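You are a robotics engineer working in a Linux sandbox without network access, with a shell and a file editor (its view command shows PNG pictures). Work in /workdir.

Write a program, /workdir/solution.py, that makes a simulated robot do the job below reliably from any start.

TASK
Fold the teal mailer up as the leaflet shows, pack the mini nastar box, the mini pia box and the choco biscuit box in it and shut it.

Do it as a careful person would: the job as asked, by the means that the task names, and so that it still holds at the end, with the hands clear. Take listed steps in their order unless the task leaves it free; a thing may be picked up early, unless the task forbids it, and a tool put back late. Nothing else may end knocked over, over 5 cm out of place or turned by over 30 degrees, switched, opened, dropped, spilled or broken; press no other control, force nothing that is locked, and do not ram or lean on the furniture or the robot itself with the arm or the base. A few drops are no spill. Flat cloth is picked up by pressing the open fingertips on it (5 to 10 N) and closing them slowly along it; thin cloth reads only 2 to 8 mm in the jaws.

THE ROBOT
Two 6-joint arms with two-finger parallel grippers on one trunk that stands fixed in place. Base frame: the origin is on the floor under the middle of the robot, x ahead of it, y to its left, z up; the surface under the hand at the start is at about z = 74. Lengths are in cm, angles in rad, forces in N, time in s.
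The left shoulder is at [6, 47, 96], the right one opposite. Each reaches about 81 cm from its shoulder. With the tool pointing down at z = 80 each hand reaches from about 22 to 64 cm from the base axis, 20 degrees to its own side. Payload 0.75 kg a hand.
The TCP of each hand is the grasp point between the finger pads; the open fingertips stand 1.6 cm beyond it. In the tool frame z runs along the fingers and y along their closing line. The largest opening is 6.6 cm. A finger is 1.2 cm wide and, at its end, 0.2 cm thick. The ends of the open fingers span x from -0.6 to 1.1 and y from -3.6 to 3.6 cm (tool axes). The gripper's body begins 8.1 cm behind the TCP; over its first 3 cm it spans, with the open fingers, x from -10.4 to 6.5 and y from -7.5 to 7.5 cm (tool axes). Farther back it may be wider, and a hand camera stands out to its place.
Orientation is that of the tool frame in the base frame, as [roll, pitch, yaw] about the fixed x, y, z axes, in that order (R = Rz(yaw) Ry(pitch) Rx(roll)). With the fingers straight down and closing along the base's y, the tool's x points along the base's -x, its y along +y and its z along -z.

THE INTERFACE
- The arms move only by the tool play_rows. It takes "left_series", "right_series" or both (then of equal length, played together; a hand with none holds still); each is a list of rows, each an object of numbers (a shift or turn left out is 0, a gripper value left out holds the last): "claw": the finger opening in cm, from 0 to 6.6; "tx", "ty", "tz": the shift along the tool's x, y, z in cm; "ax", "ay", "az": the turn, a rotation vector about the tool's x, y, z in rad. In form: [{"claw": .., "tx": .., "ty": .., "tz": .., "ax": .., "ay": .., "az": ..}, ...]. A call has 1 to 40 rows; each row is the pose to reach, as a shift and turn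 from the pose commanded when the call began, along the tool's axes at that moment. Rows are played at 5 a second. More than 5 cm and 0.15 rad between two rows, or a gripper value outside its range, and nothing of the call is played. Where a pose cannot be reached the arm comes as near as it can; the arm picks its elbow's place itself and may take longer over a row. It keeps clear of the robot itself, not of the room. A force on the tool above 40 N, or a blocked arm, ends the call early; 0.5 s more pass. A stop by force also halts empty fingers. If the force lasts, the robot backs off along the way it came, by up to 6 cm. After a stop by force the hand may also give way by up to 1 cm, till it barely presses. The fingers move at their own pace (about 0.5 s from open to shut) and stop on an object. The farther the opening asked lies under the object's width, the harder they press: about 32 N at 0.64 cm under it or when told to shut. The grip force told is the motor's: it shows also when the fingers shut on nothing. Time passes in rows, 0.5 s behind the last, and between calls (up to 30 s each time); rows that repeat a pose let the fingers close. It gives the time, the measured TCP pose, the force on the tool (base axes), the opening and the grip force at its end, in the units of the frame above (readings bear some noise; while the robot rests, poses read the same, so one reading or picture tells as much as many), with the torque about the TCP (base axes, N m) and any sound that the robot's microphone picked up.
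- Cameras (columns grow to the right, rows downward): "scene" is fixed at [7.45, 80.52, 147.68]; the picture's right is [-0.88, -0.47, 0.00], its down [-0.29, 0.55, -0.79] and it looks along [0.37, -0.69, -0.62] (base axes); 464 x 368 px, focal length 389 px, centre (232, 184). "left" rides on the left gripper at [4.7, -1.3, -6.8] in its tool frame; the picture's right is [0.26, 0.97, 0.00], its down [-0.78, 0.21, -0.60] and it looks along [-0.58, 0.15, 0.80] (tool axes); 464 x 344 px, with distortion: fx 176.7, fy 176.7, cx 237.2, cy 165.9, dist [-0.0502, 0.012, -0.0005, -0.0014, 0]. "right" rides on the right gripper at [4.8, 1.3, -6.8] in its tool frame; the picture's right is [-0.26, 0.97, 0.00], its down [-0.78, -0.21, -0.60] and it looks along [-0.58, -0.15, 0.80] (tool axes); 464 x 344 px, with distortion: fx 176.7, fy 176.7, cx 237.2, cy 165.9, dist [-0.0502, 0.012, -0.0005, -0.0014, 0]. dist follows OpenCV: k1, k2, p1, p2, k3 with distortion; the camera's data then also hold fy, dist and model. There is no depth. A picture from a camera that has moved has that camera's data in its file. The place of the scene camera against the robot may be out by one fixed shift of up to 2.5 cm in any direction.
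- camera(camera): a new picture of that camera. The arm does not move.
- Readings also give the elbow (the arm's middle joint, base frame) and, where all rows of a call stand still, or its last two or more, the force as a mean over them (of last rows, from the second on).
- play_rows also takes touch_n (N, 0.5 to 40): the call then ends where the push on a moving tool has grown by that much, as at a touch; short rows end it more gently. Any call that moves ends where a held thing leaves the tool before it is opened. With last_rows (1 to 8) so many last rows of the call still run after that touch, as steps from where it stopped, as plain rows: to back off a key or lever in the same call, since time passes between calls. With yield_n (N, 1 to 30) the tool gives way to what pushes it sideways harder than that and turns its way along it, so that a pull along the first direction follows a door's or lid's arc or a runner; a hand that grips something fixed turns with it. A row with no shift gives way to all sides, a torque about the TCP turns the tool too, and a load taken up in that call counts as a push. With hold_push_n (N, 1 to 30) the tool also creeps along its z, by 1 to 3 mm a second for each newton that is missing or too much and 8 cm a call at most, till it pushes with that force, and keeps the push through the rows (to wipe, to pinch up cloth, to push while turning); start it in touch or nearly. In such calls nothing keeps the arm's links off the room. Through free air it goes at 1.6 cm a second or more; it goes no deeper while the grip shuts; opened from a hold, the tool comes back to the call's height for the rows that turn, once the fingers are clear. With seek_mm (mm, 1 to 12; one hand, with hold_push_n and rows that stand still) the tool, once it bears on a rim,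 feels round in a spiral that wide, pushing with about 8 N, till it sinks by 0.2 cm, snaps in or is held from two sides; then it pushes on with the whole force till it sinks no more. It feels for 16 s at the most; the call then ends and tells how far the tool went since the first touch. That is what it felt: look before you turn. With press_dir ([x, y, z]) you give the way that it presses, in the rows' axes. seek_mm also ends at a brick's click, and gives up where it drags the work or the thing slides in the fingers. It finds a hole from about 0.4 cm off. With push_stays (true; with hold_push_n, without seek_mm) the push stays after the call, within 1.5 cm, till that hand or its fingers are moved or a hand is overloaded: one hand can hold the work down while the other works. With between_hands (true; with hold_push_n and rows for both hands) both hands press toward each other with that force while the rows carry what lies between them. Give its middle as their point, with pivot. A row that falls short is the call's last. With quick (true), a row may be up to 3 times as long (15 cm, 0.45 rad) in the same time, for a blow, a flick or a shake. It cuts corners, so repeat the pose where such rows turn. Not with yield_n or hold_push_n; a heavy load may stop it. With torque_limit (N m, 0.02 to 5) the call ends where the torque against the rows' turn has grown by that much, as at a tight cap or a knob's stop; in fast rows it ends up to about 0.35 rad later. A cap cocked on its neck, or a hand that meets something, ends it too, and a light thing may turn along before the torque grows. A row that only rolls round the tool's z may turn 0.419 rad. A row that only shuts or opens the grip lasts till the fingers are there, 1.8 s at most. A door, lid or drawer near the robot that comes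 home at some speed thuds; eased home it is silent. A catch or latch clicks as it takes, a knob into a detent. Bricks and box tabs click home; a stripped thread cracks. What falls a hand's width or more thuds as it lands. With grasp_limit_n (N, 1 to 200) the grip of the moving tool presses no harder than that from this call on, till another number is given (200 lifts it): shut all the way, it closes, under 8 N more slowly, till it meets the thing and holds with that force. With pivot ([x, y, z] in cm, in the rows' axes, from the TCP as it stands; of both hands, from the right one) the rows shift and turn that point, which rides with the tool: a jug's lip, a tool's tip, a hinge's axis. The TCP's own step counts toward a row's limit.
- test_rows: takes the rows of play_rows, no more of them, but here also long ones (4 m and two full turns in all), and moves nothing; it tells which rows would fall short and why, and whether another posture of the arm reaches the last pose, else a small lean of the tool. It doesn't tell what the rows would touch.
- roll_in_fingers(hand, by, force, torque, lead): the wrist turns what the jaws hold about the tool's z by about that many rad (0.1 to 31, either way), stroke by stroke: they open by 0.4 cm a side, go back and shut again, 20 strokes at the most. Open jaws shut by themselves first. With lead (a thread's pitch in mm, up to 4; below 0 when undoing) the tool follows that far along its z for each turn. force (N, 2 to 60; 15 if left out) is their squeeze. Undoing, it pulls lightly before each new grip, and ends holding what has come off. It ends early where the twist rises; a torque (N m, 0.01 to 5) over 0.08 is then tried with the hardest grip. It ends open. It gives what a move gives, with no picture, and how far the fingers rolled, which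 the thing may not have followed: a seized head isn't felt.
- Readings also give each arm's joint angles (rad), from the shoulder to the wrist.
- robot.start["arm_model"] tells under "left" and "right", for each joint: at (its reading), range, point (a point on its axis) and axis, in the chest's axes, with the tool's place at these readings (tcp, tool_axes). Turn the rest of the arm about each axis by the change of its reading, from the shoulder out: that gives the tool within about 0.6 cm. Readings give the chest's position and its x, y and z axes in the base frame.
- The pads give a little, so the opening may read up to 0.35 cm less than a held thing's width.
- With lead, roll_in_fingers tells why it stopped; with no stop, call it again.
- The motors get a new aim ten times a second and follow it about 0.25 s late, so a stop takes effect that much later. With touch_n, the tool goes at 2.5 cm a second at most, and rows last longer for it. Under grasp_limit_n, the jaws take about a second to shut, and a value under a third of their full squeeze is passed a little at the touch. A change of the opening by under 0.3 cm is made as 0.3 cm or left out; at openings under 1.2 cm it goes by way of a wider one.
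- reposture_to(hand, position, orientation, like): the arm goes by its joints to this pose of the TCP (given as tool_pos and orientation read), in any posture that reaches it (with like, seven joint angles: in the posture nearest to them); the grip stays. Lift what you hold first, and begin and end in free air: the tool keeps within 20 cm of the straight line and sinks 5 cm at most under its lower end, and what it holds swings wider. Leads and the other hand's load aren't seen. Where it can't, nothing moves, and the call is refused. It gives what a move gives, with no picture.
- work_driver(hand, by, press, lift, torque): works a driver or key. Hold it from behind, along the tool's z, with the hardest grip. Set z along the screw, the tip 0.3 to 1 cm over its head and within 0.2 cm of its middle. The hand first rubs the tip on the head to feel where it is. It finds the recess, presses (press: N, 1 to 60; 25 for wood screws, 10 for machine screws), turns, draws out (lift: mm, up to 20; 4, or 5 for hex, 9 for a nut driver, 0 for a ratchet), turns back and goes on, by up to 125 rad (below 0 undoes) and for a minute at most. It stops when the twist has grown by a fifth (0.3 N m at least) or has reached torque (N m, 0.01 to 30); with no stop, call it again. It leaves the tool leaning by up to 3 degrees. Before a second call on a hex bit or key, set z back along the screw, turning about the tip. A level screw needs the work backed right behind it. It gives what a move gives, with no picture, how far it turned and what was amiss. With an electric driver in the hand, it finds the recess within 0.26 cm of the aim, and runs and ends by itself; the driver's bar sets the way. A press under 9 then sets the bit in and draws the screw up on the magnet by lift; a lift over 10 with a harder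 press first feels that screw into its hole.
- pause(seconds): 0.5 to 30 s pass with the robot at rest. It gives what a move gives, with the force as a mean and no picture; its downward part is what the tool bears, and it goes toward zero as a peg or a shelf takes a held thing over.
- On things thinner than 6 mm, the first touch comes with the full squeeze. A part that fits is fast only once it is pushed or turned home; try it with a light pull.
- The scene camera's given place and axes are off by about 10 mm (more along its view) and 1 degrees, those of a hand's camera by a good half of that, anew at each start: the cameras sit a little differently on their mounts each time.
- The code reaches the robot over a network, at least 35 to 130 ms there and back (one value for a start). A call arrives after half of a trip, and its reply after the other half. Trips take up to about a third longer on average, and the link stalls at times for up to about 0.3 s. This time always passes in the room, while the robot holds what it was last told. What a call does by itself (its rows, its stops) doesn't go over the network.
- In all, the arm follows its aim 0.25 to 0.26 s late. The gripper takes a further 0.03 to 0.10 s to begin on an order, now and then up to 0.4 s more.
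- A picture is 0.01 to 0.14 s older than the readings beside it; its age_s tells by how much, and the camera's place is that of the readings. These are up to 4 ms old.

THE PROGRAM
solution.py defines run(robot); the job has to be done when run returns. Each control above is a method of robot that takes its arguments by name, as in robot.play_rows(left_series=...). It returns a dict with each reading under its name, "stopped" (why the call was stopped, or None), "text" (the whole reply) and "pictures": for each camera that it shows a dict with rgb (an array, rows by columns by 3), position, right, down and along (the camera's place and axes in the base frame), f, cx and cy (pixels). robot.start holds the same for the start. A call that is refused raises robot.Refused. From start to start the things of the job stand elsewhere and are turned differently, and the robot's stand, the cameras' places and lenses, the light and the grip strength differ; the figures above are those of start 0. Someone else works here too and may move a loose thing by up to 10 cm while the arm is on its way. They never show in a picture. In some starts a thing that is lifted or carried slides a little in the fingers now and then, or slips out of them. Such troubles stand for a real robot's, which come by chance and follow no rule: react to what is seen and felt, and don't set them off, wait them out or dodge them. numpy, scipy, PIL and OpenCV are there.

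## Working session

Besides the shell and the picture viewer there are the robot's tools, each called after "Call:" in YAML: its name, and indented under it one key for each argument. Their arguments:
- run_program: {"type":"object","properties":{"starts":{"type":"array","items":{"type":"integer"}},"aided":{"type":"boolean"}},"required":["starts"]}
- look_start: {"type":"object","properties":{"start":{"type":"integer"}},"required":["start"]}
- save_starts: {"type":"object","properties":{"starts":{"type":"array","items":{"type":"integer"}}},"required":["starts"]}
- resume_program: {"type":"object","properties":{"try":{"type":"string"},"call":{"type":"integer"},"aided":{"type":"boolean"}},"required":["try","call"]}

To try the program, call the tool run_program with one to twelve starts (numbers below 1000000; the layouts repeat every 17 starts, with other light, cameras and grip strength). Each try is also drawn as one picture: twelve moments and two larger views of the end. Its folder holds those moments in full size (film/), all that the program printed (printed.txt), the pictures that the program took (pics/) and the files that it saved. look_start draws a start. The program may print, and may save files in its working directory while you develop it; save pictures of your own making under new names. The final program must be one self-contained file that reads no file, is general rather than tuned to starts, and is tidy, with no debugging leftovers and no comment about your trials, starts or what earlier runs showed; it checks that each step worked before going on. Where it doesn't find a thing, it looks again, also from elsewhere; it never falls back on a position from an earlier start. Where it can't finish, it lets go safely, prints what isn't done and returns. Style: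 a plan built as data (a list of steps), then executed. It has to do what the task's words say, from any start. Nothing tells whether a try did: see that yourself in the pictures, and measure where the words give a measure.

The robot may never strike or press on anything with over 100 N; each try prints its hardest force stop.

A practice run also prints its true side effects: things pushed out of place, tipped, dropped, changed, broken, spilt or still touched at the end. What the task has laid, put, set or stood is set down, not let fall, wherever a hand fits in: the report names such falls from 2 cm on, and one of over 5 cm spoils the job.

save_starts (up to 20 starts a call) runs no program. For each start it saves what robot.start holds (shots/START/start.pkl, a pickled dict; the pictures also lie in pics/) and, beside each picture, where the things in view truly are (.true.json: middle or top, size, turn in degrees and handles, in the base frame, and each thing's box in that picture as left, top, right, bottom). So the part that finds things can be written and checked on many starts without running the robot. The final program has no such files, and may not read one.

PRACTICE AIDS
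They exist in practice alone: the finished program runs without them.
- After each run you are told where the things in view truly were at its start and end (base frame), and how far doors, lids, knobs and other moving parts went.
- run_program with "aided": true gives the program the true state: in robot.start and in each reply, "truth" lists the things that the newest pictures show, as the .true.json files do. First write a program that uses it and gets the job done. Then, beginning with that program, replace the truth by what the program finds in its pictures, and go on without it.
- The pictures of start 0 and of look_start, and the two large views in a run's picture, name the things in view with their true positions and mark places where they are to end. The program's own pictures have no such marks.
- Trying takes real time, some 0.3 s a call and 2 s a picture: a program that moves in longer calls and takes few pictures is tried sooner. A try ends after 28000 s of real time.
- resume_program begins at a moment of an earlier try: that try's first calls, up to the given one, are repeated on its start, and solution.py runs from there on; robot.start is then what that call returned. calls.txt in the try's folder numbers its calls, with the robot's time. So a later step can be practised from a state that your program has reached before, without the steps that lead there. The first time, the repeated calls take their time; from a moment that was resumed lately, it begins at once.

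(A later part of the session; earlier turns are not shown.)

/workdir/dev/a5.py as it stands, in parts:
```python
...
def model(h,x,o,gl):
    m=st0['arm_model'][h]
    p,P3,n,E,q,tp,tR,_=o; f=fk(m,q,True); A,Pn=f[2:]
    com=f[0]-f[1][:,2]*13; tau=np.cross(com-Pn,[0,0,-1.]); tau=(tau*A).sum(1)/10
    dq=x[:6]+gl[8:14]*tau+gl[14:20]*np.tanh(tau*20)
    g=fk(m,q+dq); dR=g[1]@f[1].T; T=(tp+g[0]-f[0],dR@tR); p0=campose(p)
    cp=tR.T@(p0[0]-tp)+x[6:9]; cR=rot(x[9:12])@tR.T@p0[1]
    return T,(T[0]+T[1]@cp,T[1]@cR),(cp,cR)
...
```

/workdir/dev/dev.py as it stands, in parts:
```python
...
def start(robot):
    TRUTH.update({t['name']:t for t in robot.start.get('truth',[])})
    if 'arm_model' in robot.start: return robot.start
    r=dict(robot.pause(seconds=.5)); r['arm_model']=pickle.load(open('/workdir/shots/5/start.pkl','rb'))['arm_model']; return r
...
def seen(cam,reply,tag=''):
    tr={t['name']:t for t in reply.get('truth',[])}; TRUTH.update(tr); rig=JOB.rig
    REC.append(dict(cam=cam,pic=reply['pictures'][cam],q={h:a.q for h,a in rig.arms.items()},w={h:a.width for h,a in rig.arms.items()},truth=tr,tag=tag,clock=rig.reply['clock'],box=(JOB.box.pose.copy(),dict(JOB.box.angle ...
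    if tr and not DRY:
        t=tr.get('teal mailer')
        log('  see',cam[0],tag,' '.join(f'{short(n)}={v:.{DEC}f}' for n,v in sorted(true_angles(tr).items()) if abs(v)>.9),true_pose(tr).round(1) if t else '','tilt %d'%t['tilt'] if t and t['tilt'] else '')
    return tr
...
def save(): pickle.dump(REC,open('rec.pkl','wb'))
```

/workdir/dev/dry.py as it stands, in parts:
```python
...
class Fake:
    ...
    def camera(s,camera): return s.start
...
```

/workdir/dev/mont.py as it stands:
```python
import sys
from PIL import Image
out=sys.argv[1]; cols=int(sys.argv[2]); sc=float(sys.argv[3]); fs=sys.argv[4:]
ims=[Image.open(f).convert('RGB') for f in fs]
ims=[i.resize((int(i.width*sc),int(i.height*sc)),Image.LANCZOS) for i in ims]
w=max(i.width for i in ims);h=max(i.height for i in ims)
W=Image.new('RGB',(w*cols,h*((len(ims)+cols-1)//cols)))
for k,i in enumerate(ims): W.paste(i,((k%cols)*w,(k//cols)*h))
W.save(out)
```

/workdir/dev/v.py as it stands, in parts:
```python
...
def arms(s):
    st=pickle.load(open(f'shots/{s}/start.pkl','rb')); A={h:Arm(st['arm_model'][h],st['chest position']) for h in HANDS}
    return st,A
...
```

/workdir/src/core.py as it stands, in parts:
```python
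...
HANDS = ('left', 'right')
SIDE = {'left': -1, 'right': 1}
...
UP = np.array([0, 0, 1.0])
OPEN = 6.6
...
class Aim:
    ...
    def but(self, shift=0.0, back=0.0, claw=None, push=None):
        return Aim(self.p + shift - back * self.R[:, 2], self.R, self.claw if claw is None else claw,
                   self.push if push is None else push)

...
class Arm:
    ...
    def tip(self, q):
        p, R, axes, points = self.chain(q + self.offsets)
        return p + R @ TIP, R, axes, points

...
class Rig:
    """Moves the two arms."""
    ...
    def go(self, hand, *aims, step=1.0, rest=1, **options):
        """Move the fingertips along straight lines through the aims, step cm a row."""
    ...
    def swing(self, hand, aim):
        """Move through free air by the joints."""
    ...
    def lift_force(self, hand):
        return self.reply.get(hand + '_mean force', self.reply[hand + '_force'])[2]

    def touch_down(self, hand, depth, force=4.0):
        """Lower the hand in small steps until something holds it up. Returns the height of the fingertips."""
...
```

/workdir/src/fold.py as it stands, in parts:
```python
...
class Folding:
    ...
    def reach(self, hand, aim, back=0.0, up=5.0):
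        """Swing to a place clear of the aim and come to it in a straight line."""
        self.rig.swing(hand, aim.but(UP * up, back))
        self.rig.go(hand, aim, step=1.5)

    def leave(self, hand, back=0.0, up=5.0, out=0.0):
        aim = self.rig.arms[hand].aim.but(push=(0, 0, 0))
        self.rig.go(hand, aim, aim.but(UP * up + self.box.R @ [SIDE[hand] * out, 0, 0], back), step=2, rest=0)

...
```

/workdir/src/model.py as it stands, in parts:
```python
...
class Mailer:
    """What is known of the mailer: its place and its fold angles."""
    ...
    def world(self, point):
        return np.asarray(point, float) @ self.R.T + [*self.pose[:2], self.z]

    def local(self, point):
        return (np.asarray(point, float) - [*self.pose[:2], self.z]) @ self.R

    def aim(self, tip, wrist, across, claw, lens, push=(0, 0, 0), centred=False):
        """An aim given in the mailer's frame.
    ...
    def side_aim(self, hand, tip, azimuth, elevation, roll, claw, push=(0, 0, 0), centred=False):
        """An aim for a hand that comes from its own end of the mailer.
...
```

View /workdir/m.png

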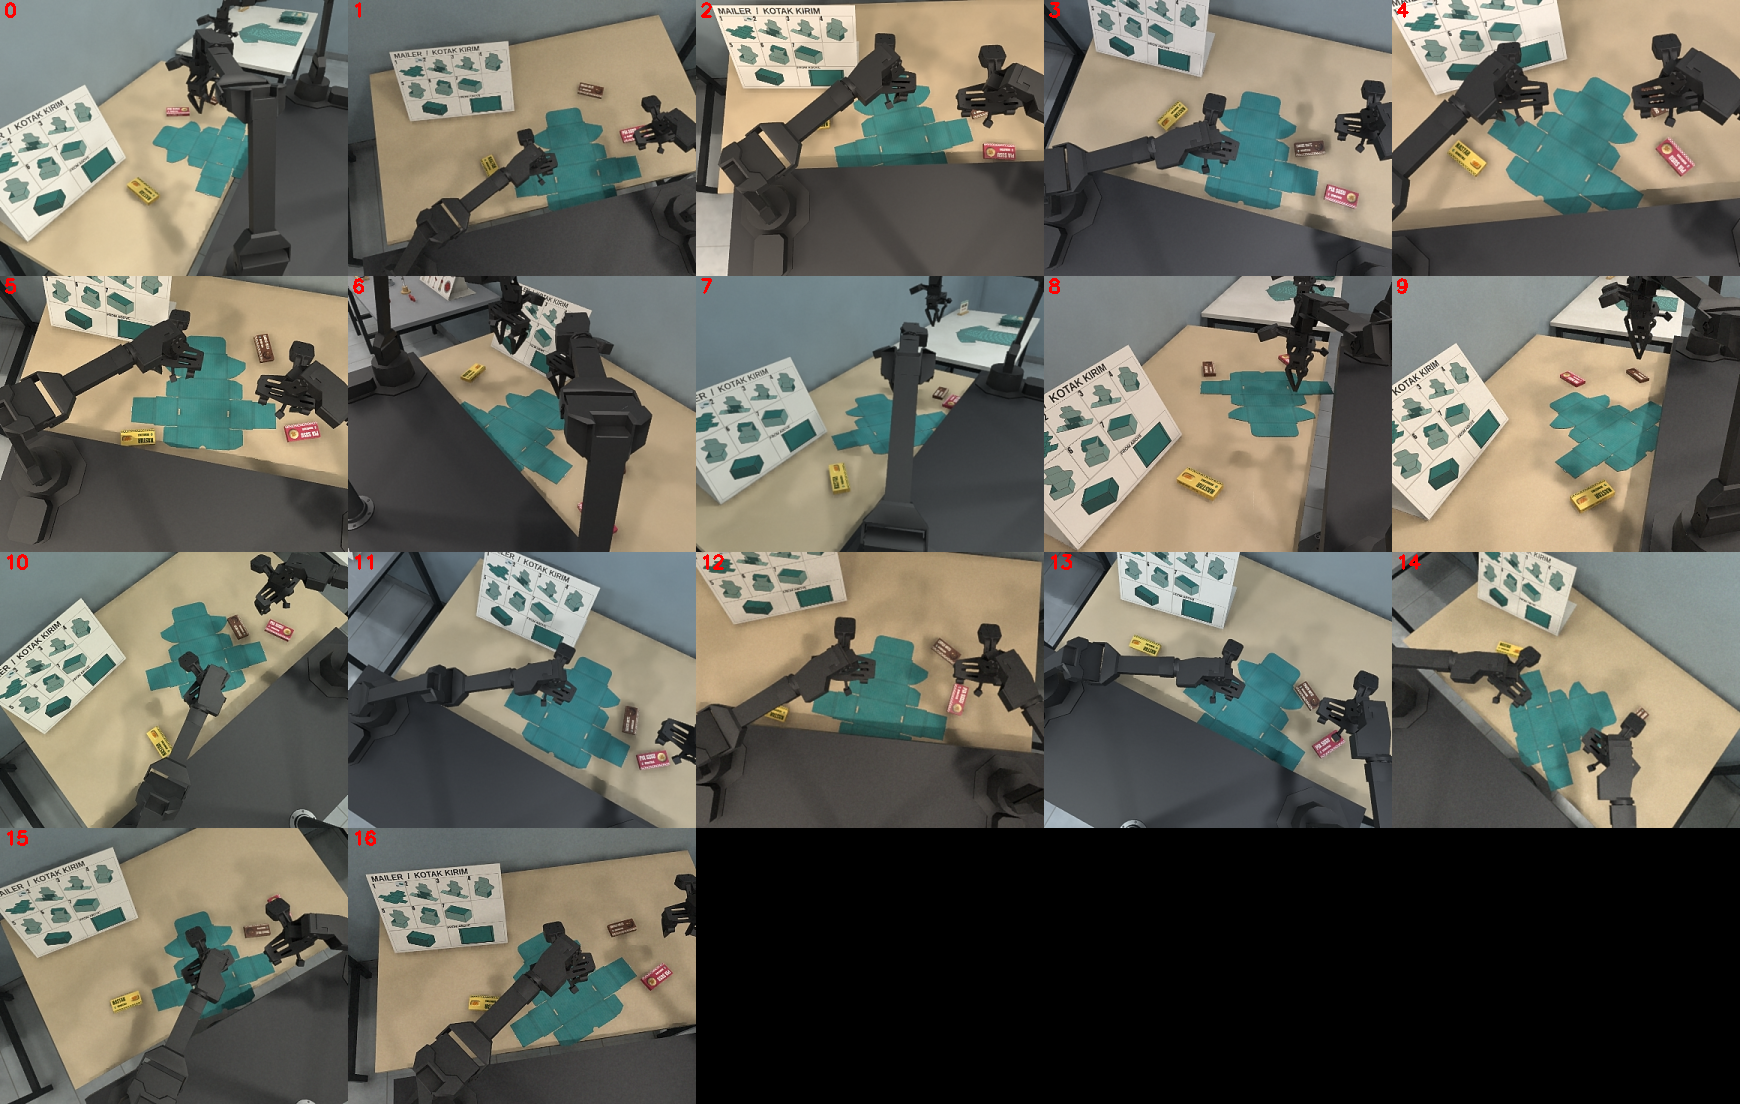

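View /workdir/leaf.png

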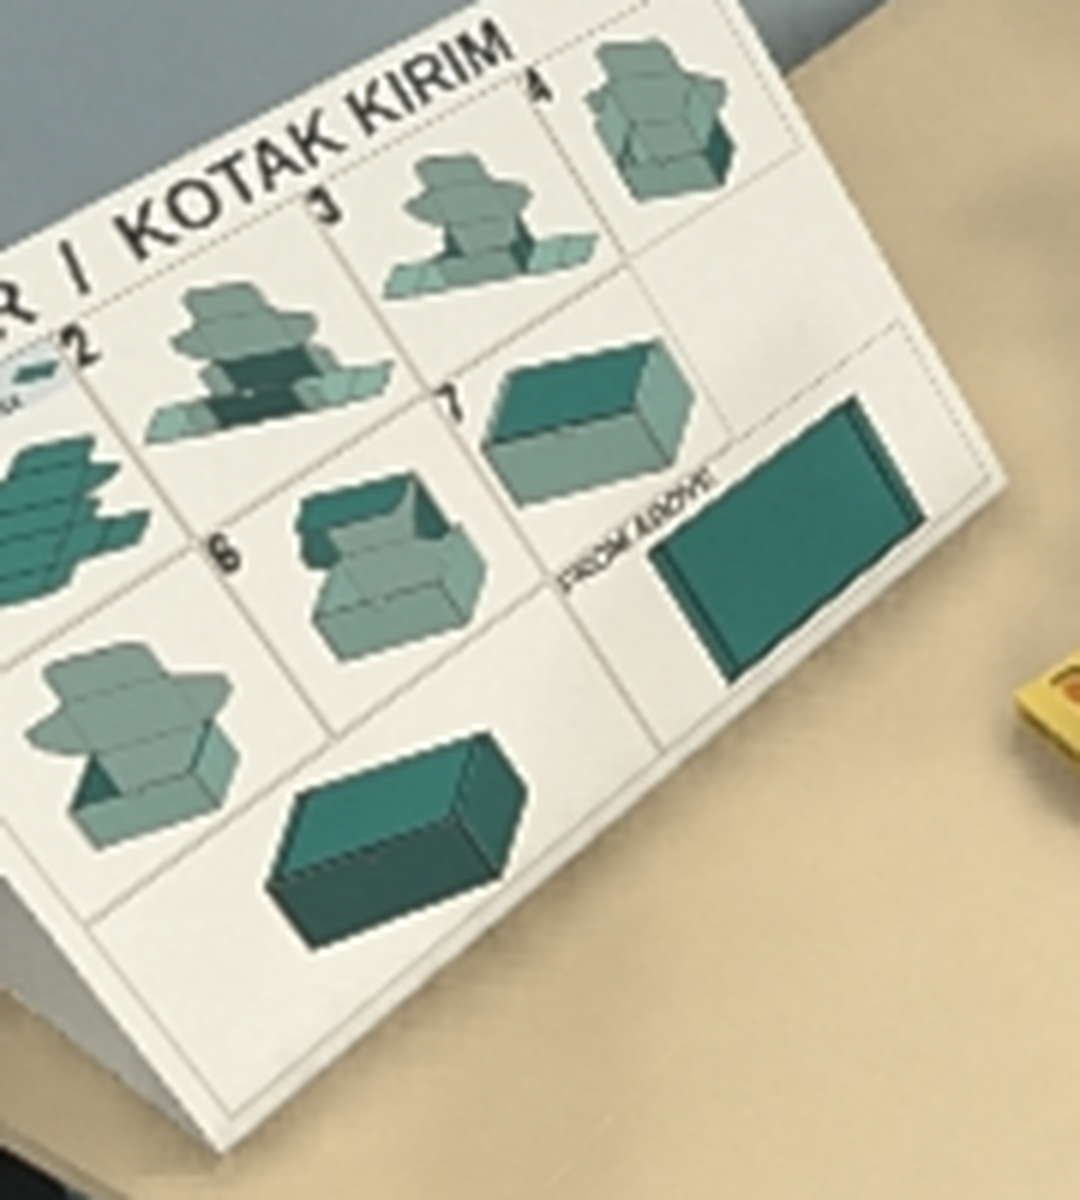

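```bash
cd /workdir && cat dev/b1.py dev/b2.py; sed -n 1,200p dev/vis0.py | head -70
```

```text
exec(open('/workdir/dev/v.py').read())
st,A=arms(5); XX=pickle.load(open('/tmp/X.pkl','rb'))
out=[]
for r in recs(21,22,23,24,25,26,27,29,33,34,35,37):
    h=r['cam']; b=truebox(r)
    if h=='scene' or b is None or not r['box']: continue
    a=A[h]; v=View(r['pic']); q=r['q'][h]; p,R=a.chain(q)[:2]; mp,mR=R.T@(v.p-p),R.T@v.R
    x=XX[:12] if h=='left' else XX[12:24]; p,R=a.chain(q+x[:6])[:2]; v.p,v.R=p+R@(mp+x[6:9])+XX[24:27],R@rot(x[9:12])@mR; S=Shape(b); p0,R0=v.p.copy(),v.R.copy(); x=np.zeros(6); t0=time.time()
    for reach in (9,7,5,3,2.5,2):
        idx,P,px,n,thin=v.expected_edges(S)
        if len(idx)<10: break
        e=v.find_edges(px,n,thin,np.full(len(idx),reach)); g=np.isfinite(e); G=v.gradients(P[g],n[g]); J=-np.c_[G,np.cross(P[g]-v.p,G)]; e=e[g]
        Pr=np.diag([6,6,6,3000,3000,3000.]); d=np.zeros(6)
        for _ in range(5):
            w=1/(1+((e-J@d)/(reach/4))**2); H=J.T@(J*w[:,None]); d=np.linalg.solve(H+Pr,J.T@(w*e)-Pr@x)
        x+=d; v.p,v.R=p0+x[:3],rot(x[3:])@R0
    else: out.append(dict(r=r,view=v,box=b,idx=idx[g],P=P[g],n=n[g],E=px[g]+n[g]*e[:,None],res=e-J@d,thin=thin[g],x=x,meas=(v.p,v.R),N=len(idx),mount=(mp,mR),t=time.time()-t0))
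print(len(out),np.mean([o['t'] for o in out]),np.percentile([np.median(np.abs(o['res'])) for o in out if len(o['res'])],[10,50,90]),np.percentile([len(o['res'])/o['N'] for o in out],[10,50,90]))
pickle.dump([{k:v for k,v in o.items() if k not in('view','box','r')}|dict(id=o['r']['id'],tag=o['r']['tag'],cam=o['r']['cam'],q=o['r']['q'][o['r']['cam']],pic={k:v if k!='rgb' else v[:2,:2] for k,v in o['r']['pic'].items()},pose=o['box'].pose) for o in out],open('/tmp/obs.pkl','wb'))
sel=[o for o in out if o['r']['id'] in sys.argv]
if sel: sheet([overlay(o['r']['pic'],o['view'],o['box'],text=o['r']['id']+o['r']['tag']+str(o['x'][:3].round(1))) for o in sel],3,scale=.5)
exec(open('/workdir/dev/v.py').read())
st,A=arms(5); O=pickle.load(open('/tmp/obs.pkl','rb')); O=[o for o in O if len(o['res'])>40]
for o in O: o['v']=View(o['pic']); k=np.abs(o['res'])<.8; [o.__setitem__(n,o[n][k]) for n in('P','n','E')]
def grav(a,q):
    p,R,ax,pt=a.chain(q); ms=[(2,(pt[1]+pt[2])/2,1.0),(3,(pt[2]+pt[3])/2,.7),(4,pt[4],.6),(6,p-R[:,2]*11,.9)]
    return np.array([sum(m*9.8*np.cross(c-pt[j],-UP)@ax[j]/100 for k,c,m in ms if j<k) for j in range(6)])
for o in O: o['g']=grav(A[o['cam']],o['q'])
def cam(o,X):
    h=o['cam']; x=X[:12] if h=='left' else X[12:24]; g=X[24:]
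    p,R=A[h].chain(o['q']+x[:6]+g[3:9]*o['g']+g[9:15]*np.tanh(o['g']*3))[:2]; v=o['v']; v.p=p+R@(o['mount'][0]+x[6:9])+g[:3]; v.R=R@rot(x[9:12])@o['mount'][1]; return v,p+R@TIP+g[:3]
def lin(o):
    v=o['v']; e=((o['E']-v.project(o['P']))*o['n']).sum(1); G=v.gradients(o['P'],o['n']); return e,G
# reduce each picture to a 6-dof pose measurement with information
for o in O:
    X=np.zeros(39); X[:6]=np.radians([-0.71,-0.42,0.41,1.94,-2.44,-1.59]); X[12:18]=np.radians([0.23,0.34,-0.18,-0.53,-2.94,5.58]); X[24]=-.76
    v,tip=cam(o,X); v.p,v.R=o.get('meas',(v.p+o['x'][:3],rot(o['x'][3:])@v.R)); e,G=lin(o); J=-np.c_[G,np.cross(o['P']-v.p,G)]
    H=J.T@J/(.5**2*max(1,len(e)/25))+1e-6*np.eye(6); o['C0']=np.linalg.inv(H); o['meas']=(v.p.copy(),v.R.copy())
    o['L']=np.linalg.cholesky(np.linalg.inv(o['C0']+np.diag([.1]*3+[.005]*3)**2)).T
free=[o for o in O if o['tag'] in('free','under','sync')]
def diff(o,X):
    v,tip=cam(o,X); return np.r_[o['meas'][0]-v.p,rotvec(o['meas'][1]@v.R.T)],tip-v.p

X0=np.zeros(39); X0[:6]=np.radians([-0.71,-0.42,0.41,1.94,-2.44,-1.59]); X0[12:18]=np.radians([0.23,0.34,-0.18,-0.53,-2.94,5.58])
for o in O:
    d=diff(o,X0)[0]; o['d']=d; o['J']=np.array([(diff(o,X0+1e-4*e)[0]-d)/1e-4 for e in np.eye(39)]).T
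for name,ws,wg,wb in(('shift',.1,1e5,1e5),('sag',.1,30,1e5),('all',.1,30,30)):
    W=np.r_[np.tile([15]*6+[2]*3+[100]*3,2),[ws]*3,[wg]*6,[wb]*6]; x=np.zeros(39)
    for it in range(30):
        H=np.diag(W**2); b=-W**2*X0; c=0
        for o in free:
            J=o['L']@o['J']; r=o['L']@o['d']; m=((r+J@x)**2).sum(); w=1/(1+m/8) if it else 1; H=H+w*J.T@J; b=b-w*J.T@r; c+=8*np.log(1+m/8)
        x=np.linalg.solve(H,b)
    X=X0+x
    print(name,'cost',round(c),'L',np.degrees(X[:6]).round(1),X[6:9],'R',np.degrees(X[12:18]).round(1),X[18:21],'\n   shift',X[24:27],'sag',np.degrees(X[27:33]),'play',np.degrees(X[33:]))
    if name=='shift': pickle.dump(X,open('/tmp/X.pkl','wb'))
    T={}
    for o in O:
        d,arm=diff(o,X); Pr=np.diag([.5]*3+[.02]*3)**2; d=Pr@np.linalg.solve(Pr+o['C0'],d); o['e']=np.r_[d[:3]+np.cross(d[3:],arm),np.degrees(d[3:])]; T.setdefault(o['tag'],[]).append(o['e'][:3])
    print('   tip rms',' '.join(f'{k}:{np.sqrt((np.array(t)**2).mean(0)).round(2)}' for k,t in T.items() if k in('over','held','free','sync','up')))
for o in sorted(O,key=lambda o:-np.linalg.norm(o['e'][:3]))[:8]: print(o['id'],o['cam'],o['tag'],len(o['P']),o['e'],o['q'].round(1))
import pickle,sys,cv2
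import numpy as np
from scipy.spatial.transform import Rotation as Rot
from scipy.ndimage import map_coordinates
from scipy.optimize import least_squares
np.set_printoptions(precision=2,suppress=True,linewidth=200)
def rot(v): return Rot.from_rotvec(np.array(v,float)).as_matrix()
def rvec(R): return Rot.from_matrix(R).as_rotvec()
def campose(p): 
    R=np.column_stack([p['right'],p['down'],p['along']]); return np.array(p['position'],float),Rot.from_matrix(R).as_matrix()
def proj(p,pose,P):
    d=(P-pose[0])@pose[1]; z=np.maximum(d[...,2],1e-3); x=d[...,0]/z; y=d[...,1]/z
    if 'dist' in p:
        k1,k2,p1,p2,k3=p['dist']; r=np.minimum(x*x+y*y,6); g=1+k1*r+k2*r*r+k3*r**3
        x,y=x*g+2*p1*x*y+p2*(r+2*x*x), y*g+p1*(r+2*y*y)+2*p2*x*y
    return np.stack([p['f']*x+p['cx'],p.get('fy',p['f'])*y+p['cy']],-1)
HALF=[(0,-12.2),(8.4,-12.2),(8.45,-12.0),(10.3,-11.9),(12.86,-10.45),(12.86,-5.6),(12.5,-5.2),(12.5,-5.0),(16.08,-5.0),(16.1,-4.62),(23.92,-4.33),(23.92,4.33),(16.1,4.62),(16.08,5.0),(12.5,5.0),(12.5,5.2),(12.86,5.6),(12.86,10.45),(10.3,11.9),(8.45,12.0),(7.9,12.45),(9.3,12.8),(10.7,13.5),(12.3,14.7),(14.0,16.5),(14.0,18.7),(7.7,21.03),(7.7,21.66),(7.2,21.7),(7.2,26.3),(6.95,27.3),(6.2,28.08),(5.2,28.35),(0,28.35)]
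def outline(half=HALF):
    h=np.array(half,float); return np.vstack([h,(h*[-1,1])[-2:0:-1]])
def samples(poly,step=.5,margin=.25):
    P=[];N=[];I=[]
    for i,(a,b) in enumerate(zip(poly,np.roll(poly,-1,0))):
        L=np.linalg.norm(b-a)
        if L<2*margin+.1: continue
        t=(b-a)/L
        for s in np.linspace(margin,L-margin,max(1,int((L-2*margin)/step)+1)): P.append(a+t*s);N.append([t[1],-t[0]]);I.append(i)
    return np.array(P),np.array(N),np.array(I)
def maps(rgb):
    f=rgb.astype(np.float32)
    teal=(f[...,1]-f[...,0])/(f[...,1]+f[...,0]+20)
    return teal,f
def edges(p,pose,M,P,N,reach):
    """M=(centre,R). returns 3d pts, image normals, found pts"""
    c,R=M; P3=np.c_[P,np.zeros(len(P))]@R.T+c; N3=np.c_[N,np.zeros(len(P))]@R.T
    facing=((pose[0]-P3)*N3).sum(1)>0
    P3[:,2]=np.where(facing,74.0,74.3)
    q=proj(p,pose,P3); T3=np.cross([0,0,1],N3); t=proj(p,pose,P3+.05*T3)-q; t/=np.linalg.norm(t,axis=1)[:,None]+1e-9
    n=np.c_[t[:,1],-t[:,0]]; n*=np.sign(((proj(p,pose,P3+.05*N3)-q)*n).sum(1))[:,None]
    f=p['rgb'].astype(np.float32); g=cv2.GaussianBlur(f[...,0]-f[...,1],(0,0),.6); teal,_=maps(p['rgb']); red=f[...,0]
    s=np.arange(-reach-2,reach+2.01,.5); Q=q[:,None]+n[:,None]*s[None,:,None]
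    sm=lambda im:map_coordinates(im,[Q[...,1],Q[...,0]],order=1,mode='nearest')
    G=sm(g);Te=sm(teal);Re=sm(red)
    d=G[:,5:-3]-G[:,3:-5]; ok=(Te[:,:-8]>.2)&(Te[:,8:]<.05)&(Re[:,8:]>70)
    sc=np.where(ok,d,0)*(1-.5*np.abs(s[4:-4])/reach); k=sc.argmax(1); i=np.arange(len(k)); kk=np.clip(k,1,d.shape[1]-2)
    a,b_,c_=d[i,kk-1],d[i,kk],d[i,kk+1]; off=np.clip(.5*(a-c_)/np.minimum(a-2*b_+c_,-1e-6),-1,1)
    e=s[4:-4][kk]+off*.5; E=q+n*e[:,None]; H,W=g.shape
    good=(sc[i,k]>4)&(E[:,0]>3)&(E[:,0]<W-4)&(E[:,1]>3)&(E[:,1]<H-4)&(((P3-pose[0])@pose[1])[:,2]>2)
    return P3,n,E,good
def fit(p,M,poly,pose=None,reaches=(25,15,8,4,3,2)):
    pose=pose or campose(p); P,N,I=samples(poly)
    for reach in reaches:
        P3,n,E,g=edges(p,pose,M,P,N,reach)
        def mk(x): return pose[0]+x[:3],rot(x[3:])@pose[1]
        def res(x): return np.r_[((proj(p,mk(x),P3[g])-E[g])*n[g]).sum(1),x[:3]*.5,x[3:]*10]
        r=least_squares(res,np.zeros(6),loss='cauchy',f_scale=reach/4); pose=mk(r.x)
    return pose,r.fun[:-6],I[g]
def mpose(t):
    return np.array(t['centre'],float),rot([0,0,np.radians(t['yaw'])])
def draw(p,pose,M,poly,sc=2):
    im=cv2.resize(p['rgb'],None,fx=sc,fy=sc,interpolation=cv2.INTER_CUBIC)
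    P,N,I=samples(poly,.3,0.02); q=proj(p,pose,np.c_[P,np.zeros(len(P))+.2]@M[1].T+M[0])
    for x,y in q: 
        if abs(x)<1e4 and abs(y)<1e4: cv2.circle(im,(int((x+.5)*sc),int((y+.5)*sc)),1,(255,0,0),-1)
    return im
```

```bash
cd /workdir && python3 dev/mont.py m.png 3 0.8 shots/0/pics/000_left.png shots/0/pics/000_right.png shots/2/pics/000_left.png shots/7/pics/000_right.png shots/11/pics/000_left.png shots/14/pics/000_right.png; python3 - <<'E'
import pickle,numpy as np
for s in range(17):
    st=pickle.load(open(f'/workdir/shots/{s}/start.pkl','rb'))
    print(s,st['left_tool_pos'],st['right_tool_pos'],np.round(st['left_joint angles'],1),st['chest position'],np.round(st['pictures']['scene']['position']),st['pictures']['left']['f'],st['pictures']['left']['rgb'].shape)
E
```

```text
0 [34.21, 8.78, 101.57] [43.62, -34.08, 101.34] [0.9 0.4 0.  1.1 0.  1.6 0.9] [-0.0, 0.01, 95.99] [  7.  81. 148.] 176.7 (344, 464, 3)
1 [28.71, 0.04, 94.15] [29.21, -39.25, 97.94] [1.1 0.6 0.  1.  0.  1.5 1.1] [-0.01, 0.0, 95.99] [ -3.   9. 214.] 176.7 (344, 464, 3)
2 [32.43, 14.06, 103.12] [27.17, -9.82, 106.28] [0.9 0.2 0.  1.4 0.  1.6 0.9] [-0.0, 0.01, 95.98] [  4.  17. 180.] 176.7 (344, 464, 3)
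3 [27.95, 7.42, 106.08] [42.32, -30.5, 101.11] [1.1 0.4 0.  1.1 0.  1.7 1.1] [0.0, -0.0, 96.01] [ 12.  -2. 187.] 176.7 (344, 464, 3)
4 [40.15, 11.05, 96.32] [36.6, -19.95, 100.28] [0.8 0.5 0.  1.1 0.  1.5 0.8] [-0.01, -0.0, 96.0] [ 14.   1. 171.] 176.7 (344, 464, 3)
5 [38.24, 16.77, 97.27] [33.02, -12.28, 101.28] [0.8 0.3 0.  1.4 0.  1.4 0.8] [0.01, -0.01, 96.01] [  6.   9. 182.] 176.7 (344, 464, 3)
6 [32.74, 13.35, 103.56] [32.74, -13.03, 100.78] [0.9 0.3 0.  1.3 0.  1.6 0.9] [-0.01, 0.0, 95.98] [-11. -52. 151.] 176.7 (344, 464, 3)
7 [28.74, -1.55, 94.1] [36.81, -42.28, 107.23] [1.1 0.7 0.  0.9 0.  1.6 1.1] [-0.01, -0.0, 96.0] [ -4.  71. 138.] 176.7 (344, 464, 3)
8 [28.78, 1.09, 94.33] [32.94, -31.99, 101.14] [1.1 0.6 0.  1.1 0.  1.5 1.1] [0.0, -0.0, 95.99] [ 25.  78. 139.] 176.7 (344, 464, 3)
9 [27.03, 10.65, 106.42] [32.48, -13.75, 102.03] [1.  0.2 0.  1.3 0.  1.7 1. ] [-0.01, 0.01, 96.0] [ 21.  86. 142.] 176.7 (344, 464, 3)
10 [28.65, -1.84, 94.12] [36.83, -37.44, 98.82] [1.1 0.7 0.  0.9 0.  1.6 1.1] [0.0, 0.0, 96.01] [ 19.  20. 182.] 176.7 (344, 464, 3)
11 [35.15, -0.88, 97.69] [36.11, -37.7, 103.12] [1.  1.  0.  0.3 0.  1.9 1. ] [0.01, -0.0, 95.99] [ 10.  -7. 181.] 176.7 (344, 464, 3)
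12 [34.66, 6.34, 102.49] [37.79, -27.96, 98.67] [1.  0.5 0.  0.9 0.  1.7 0.9] [-0.01, -0.0, 96.01] [ 23.   1. 180.] 176.7 (344, 464, 3)
13 [28.58, -2.59, 94.07] [32.01, -36.38, 102.53] [1.1 0.8 0.  0.8 0.  1.6 1.1] [0.0, -0.01, 95.98] [ 10. -12. 183.] 176.7 (344, 464, 3)
14 [33.05, 12.51, 101.97] [36.76, -19.77, 103.21] [0.9 0.3 0.  1.3 0.  1.6 0.9] [-0.02, -0.0, 95.99] [ 25. -15. 179.] 176.7 (344, 464, 3)
15 [33.97, 9.56, 97.01] [26.66, -11.14, 106.27] [0.9 0.4 0.  1.3 0.  1.5 0.9] [-0.0, 0.0, 96.0] [ 23.  26. 187.] 176.7 (344, 464, 3)
16 [33.83, 10.3, 101.93] [45.47, -27.55, 97.61] [0.9 0.4 0.  1.2 0.  1.6 0.9] [0.0, -0.01, 96.0] [  8.  22. 181.] 176.7 (344, 464, 3)
```

View /workdir/m.png

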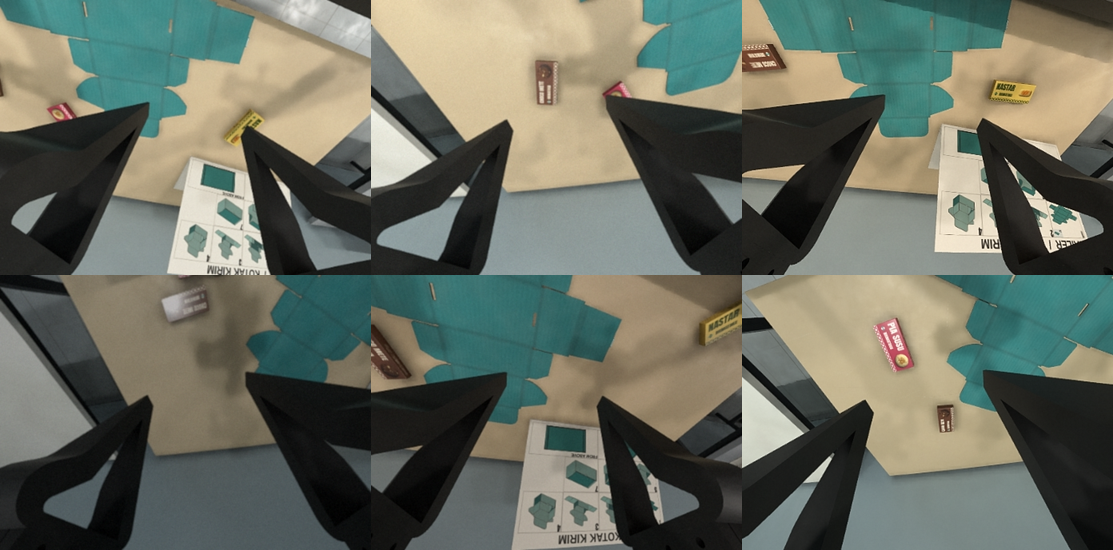

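```bash
cd /workdir && cat > dev/survey.py <<'E'

POSES=[((36,-4,22),0,90,0),((30,8,22),0,88,170),((16,-2,9),10,30,0),((10,2,10),0,45,90),((12,4,12),0,75,90),((4,-2,16),0,88,0),((4,6,14),0,85,160),((14,2,12),5,50,-45),((24,-3,16),0,50,90)]
class Job(Folding):
    def __init__(self,robot):
        dev.JOB=self; self.robot=robot; self.rig=Rig(robot); self.box=None
    def peek(self,cam,tag=''):
        dev.seen(cam,self.robot.camera(camera=cam),tag)
def run(robot):
    job=Job(robot); rig=job.rig; F=Mailer(36,0,-90); dev.QUIET=True
    pickle.dump(robot.start,open('start.pkl','wb'))
    try:
        for h in HANDS: rig.swing(h,F.side_aim(h,(SIDE[h]*36,-4,22),0,90,0,OPEN,centred=True))
        job.peek('scene','first')
        for h in HANDS:
            for (u,v,w),*g in POSES:
                rig.swing(h,F.side_aim(h,(SIDE[h]*u,v,w),*g,OPEN,centred=True)); job.peek(h,'survey')
            t=dev.TRUTH['teal mailer']; b=Mailer(*t['centre'][:2],t['yaw'])
            P=b.world([(u,v,.3) for u in(-4,0,4) for v in range(-8,26,2)]+[(u,0,.3) for u in range(-20,21,2)]); p=P[np.linalg.norm(P-[37,-4*SIDE[h],74],axis=1).argmin()]
            if np.hypot(p[0]-6,p[1]+47*SIDE[h])<58:
                a=F.side_aim(h,F.local(p),0,90,0,3,centred=True); job.reach(h,a.but(3*UP),up=6); job.peek(h,'above')
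                if not dev.DRY:
                    z=rig.touch_down(h,6); job.peek(h,'touch'); dev.log('touch',h,z,rig.lift_force(h))
                    rig.go(h,rig.arms[h].aim.but(push=-10*UP),rest=3); job.peek(h,'press'); dev.log('press',h,rig.arms[h].tip(rig.arms[h].q)[0][2],rig.lift_force(h))
                job.leave(h,up=10)
            rig.swing(h,F.side_aim(h,(SIDE[h]*36,-4,22),0,90,0,OPEN,centred=True))
        job.peek('scene','last')
    except Trouble as e: dev.log('TROUBLE',e)
    finally: dev.save()
E
cat > dev/build2.sh <<'E'
#!/bin/bash
cd /workdir
{ echo "import sys; sys.path.insert(0,'/workdir/dev'); import dev, types, pickle"; cat src/core.py src/model.py src/fold.py dev/survey.py; echo "dev.M=types.SimpleNamespace(**globals())"; } > solution.py
E
chmod +x dev/build2.sh; dev/build2.sh; S=1 python3 dev/dry.py | cut -c1-150
```

```text
Traceback (most recent call last):
  File "/workdir/dev/dry.py", line 14, in <module>
    os.makedirs('/tmp/dry',exist_ok=True); [os.remove(f) for f in glob.glob('/tmp/dry/*.png')]; f=Fake(); os.chdir('/tmp/dry'); dev.DRY=True; dev.QUIET=True; g['run'](f)
                                                                                                                                                              ~~~~~~~~^^^
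  File "/workdir/solution.py", line 728, in run
    job.leave(h,up=10)
    ~~~~~~~~~^^^^^^^^^
  File "/workdir/solution.py", line 392, in leave
    self.rig.go(hand, aim, aim.but(UP * up + self.box.R @ [SIDE[hand] * out, 0, 0], back), step=2, rest=0)
                                             ^^^^^^^^^^
AttributeError: 'NoneType' object has no attribute 'R'
```

```bash
cd /workdir && sed -i 's/self.rig=Rig(robot); self.box=None/self.rig=Rig(robot); self.box=Mailer(36,0,-90)/' dev/survey.py && dev/build2.sh; S=1 python3 dev/dry.py | cut -c1-150 | grep -v -E 'CLOSE . \[[^]]*\] [0-9]+$'
```

```text
   CLOSE l [-30.   8.  22.] 28 j6:0.5@27
   CLOSE l [-16.  -2.   9.] 17 j6:1.0@0
   CLOSE r [30.  8. 22.] 28 j6:0.5@27
   CLOSE r [16. -2.  9.] 17 j6:1.0@0
 dry time 107.2
```

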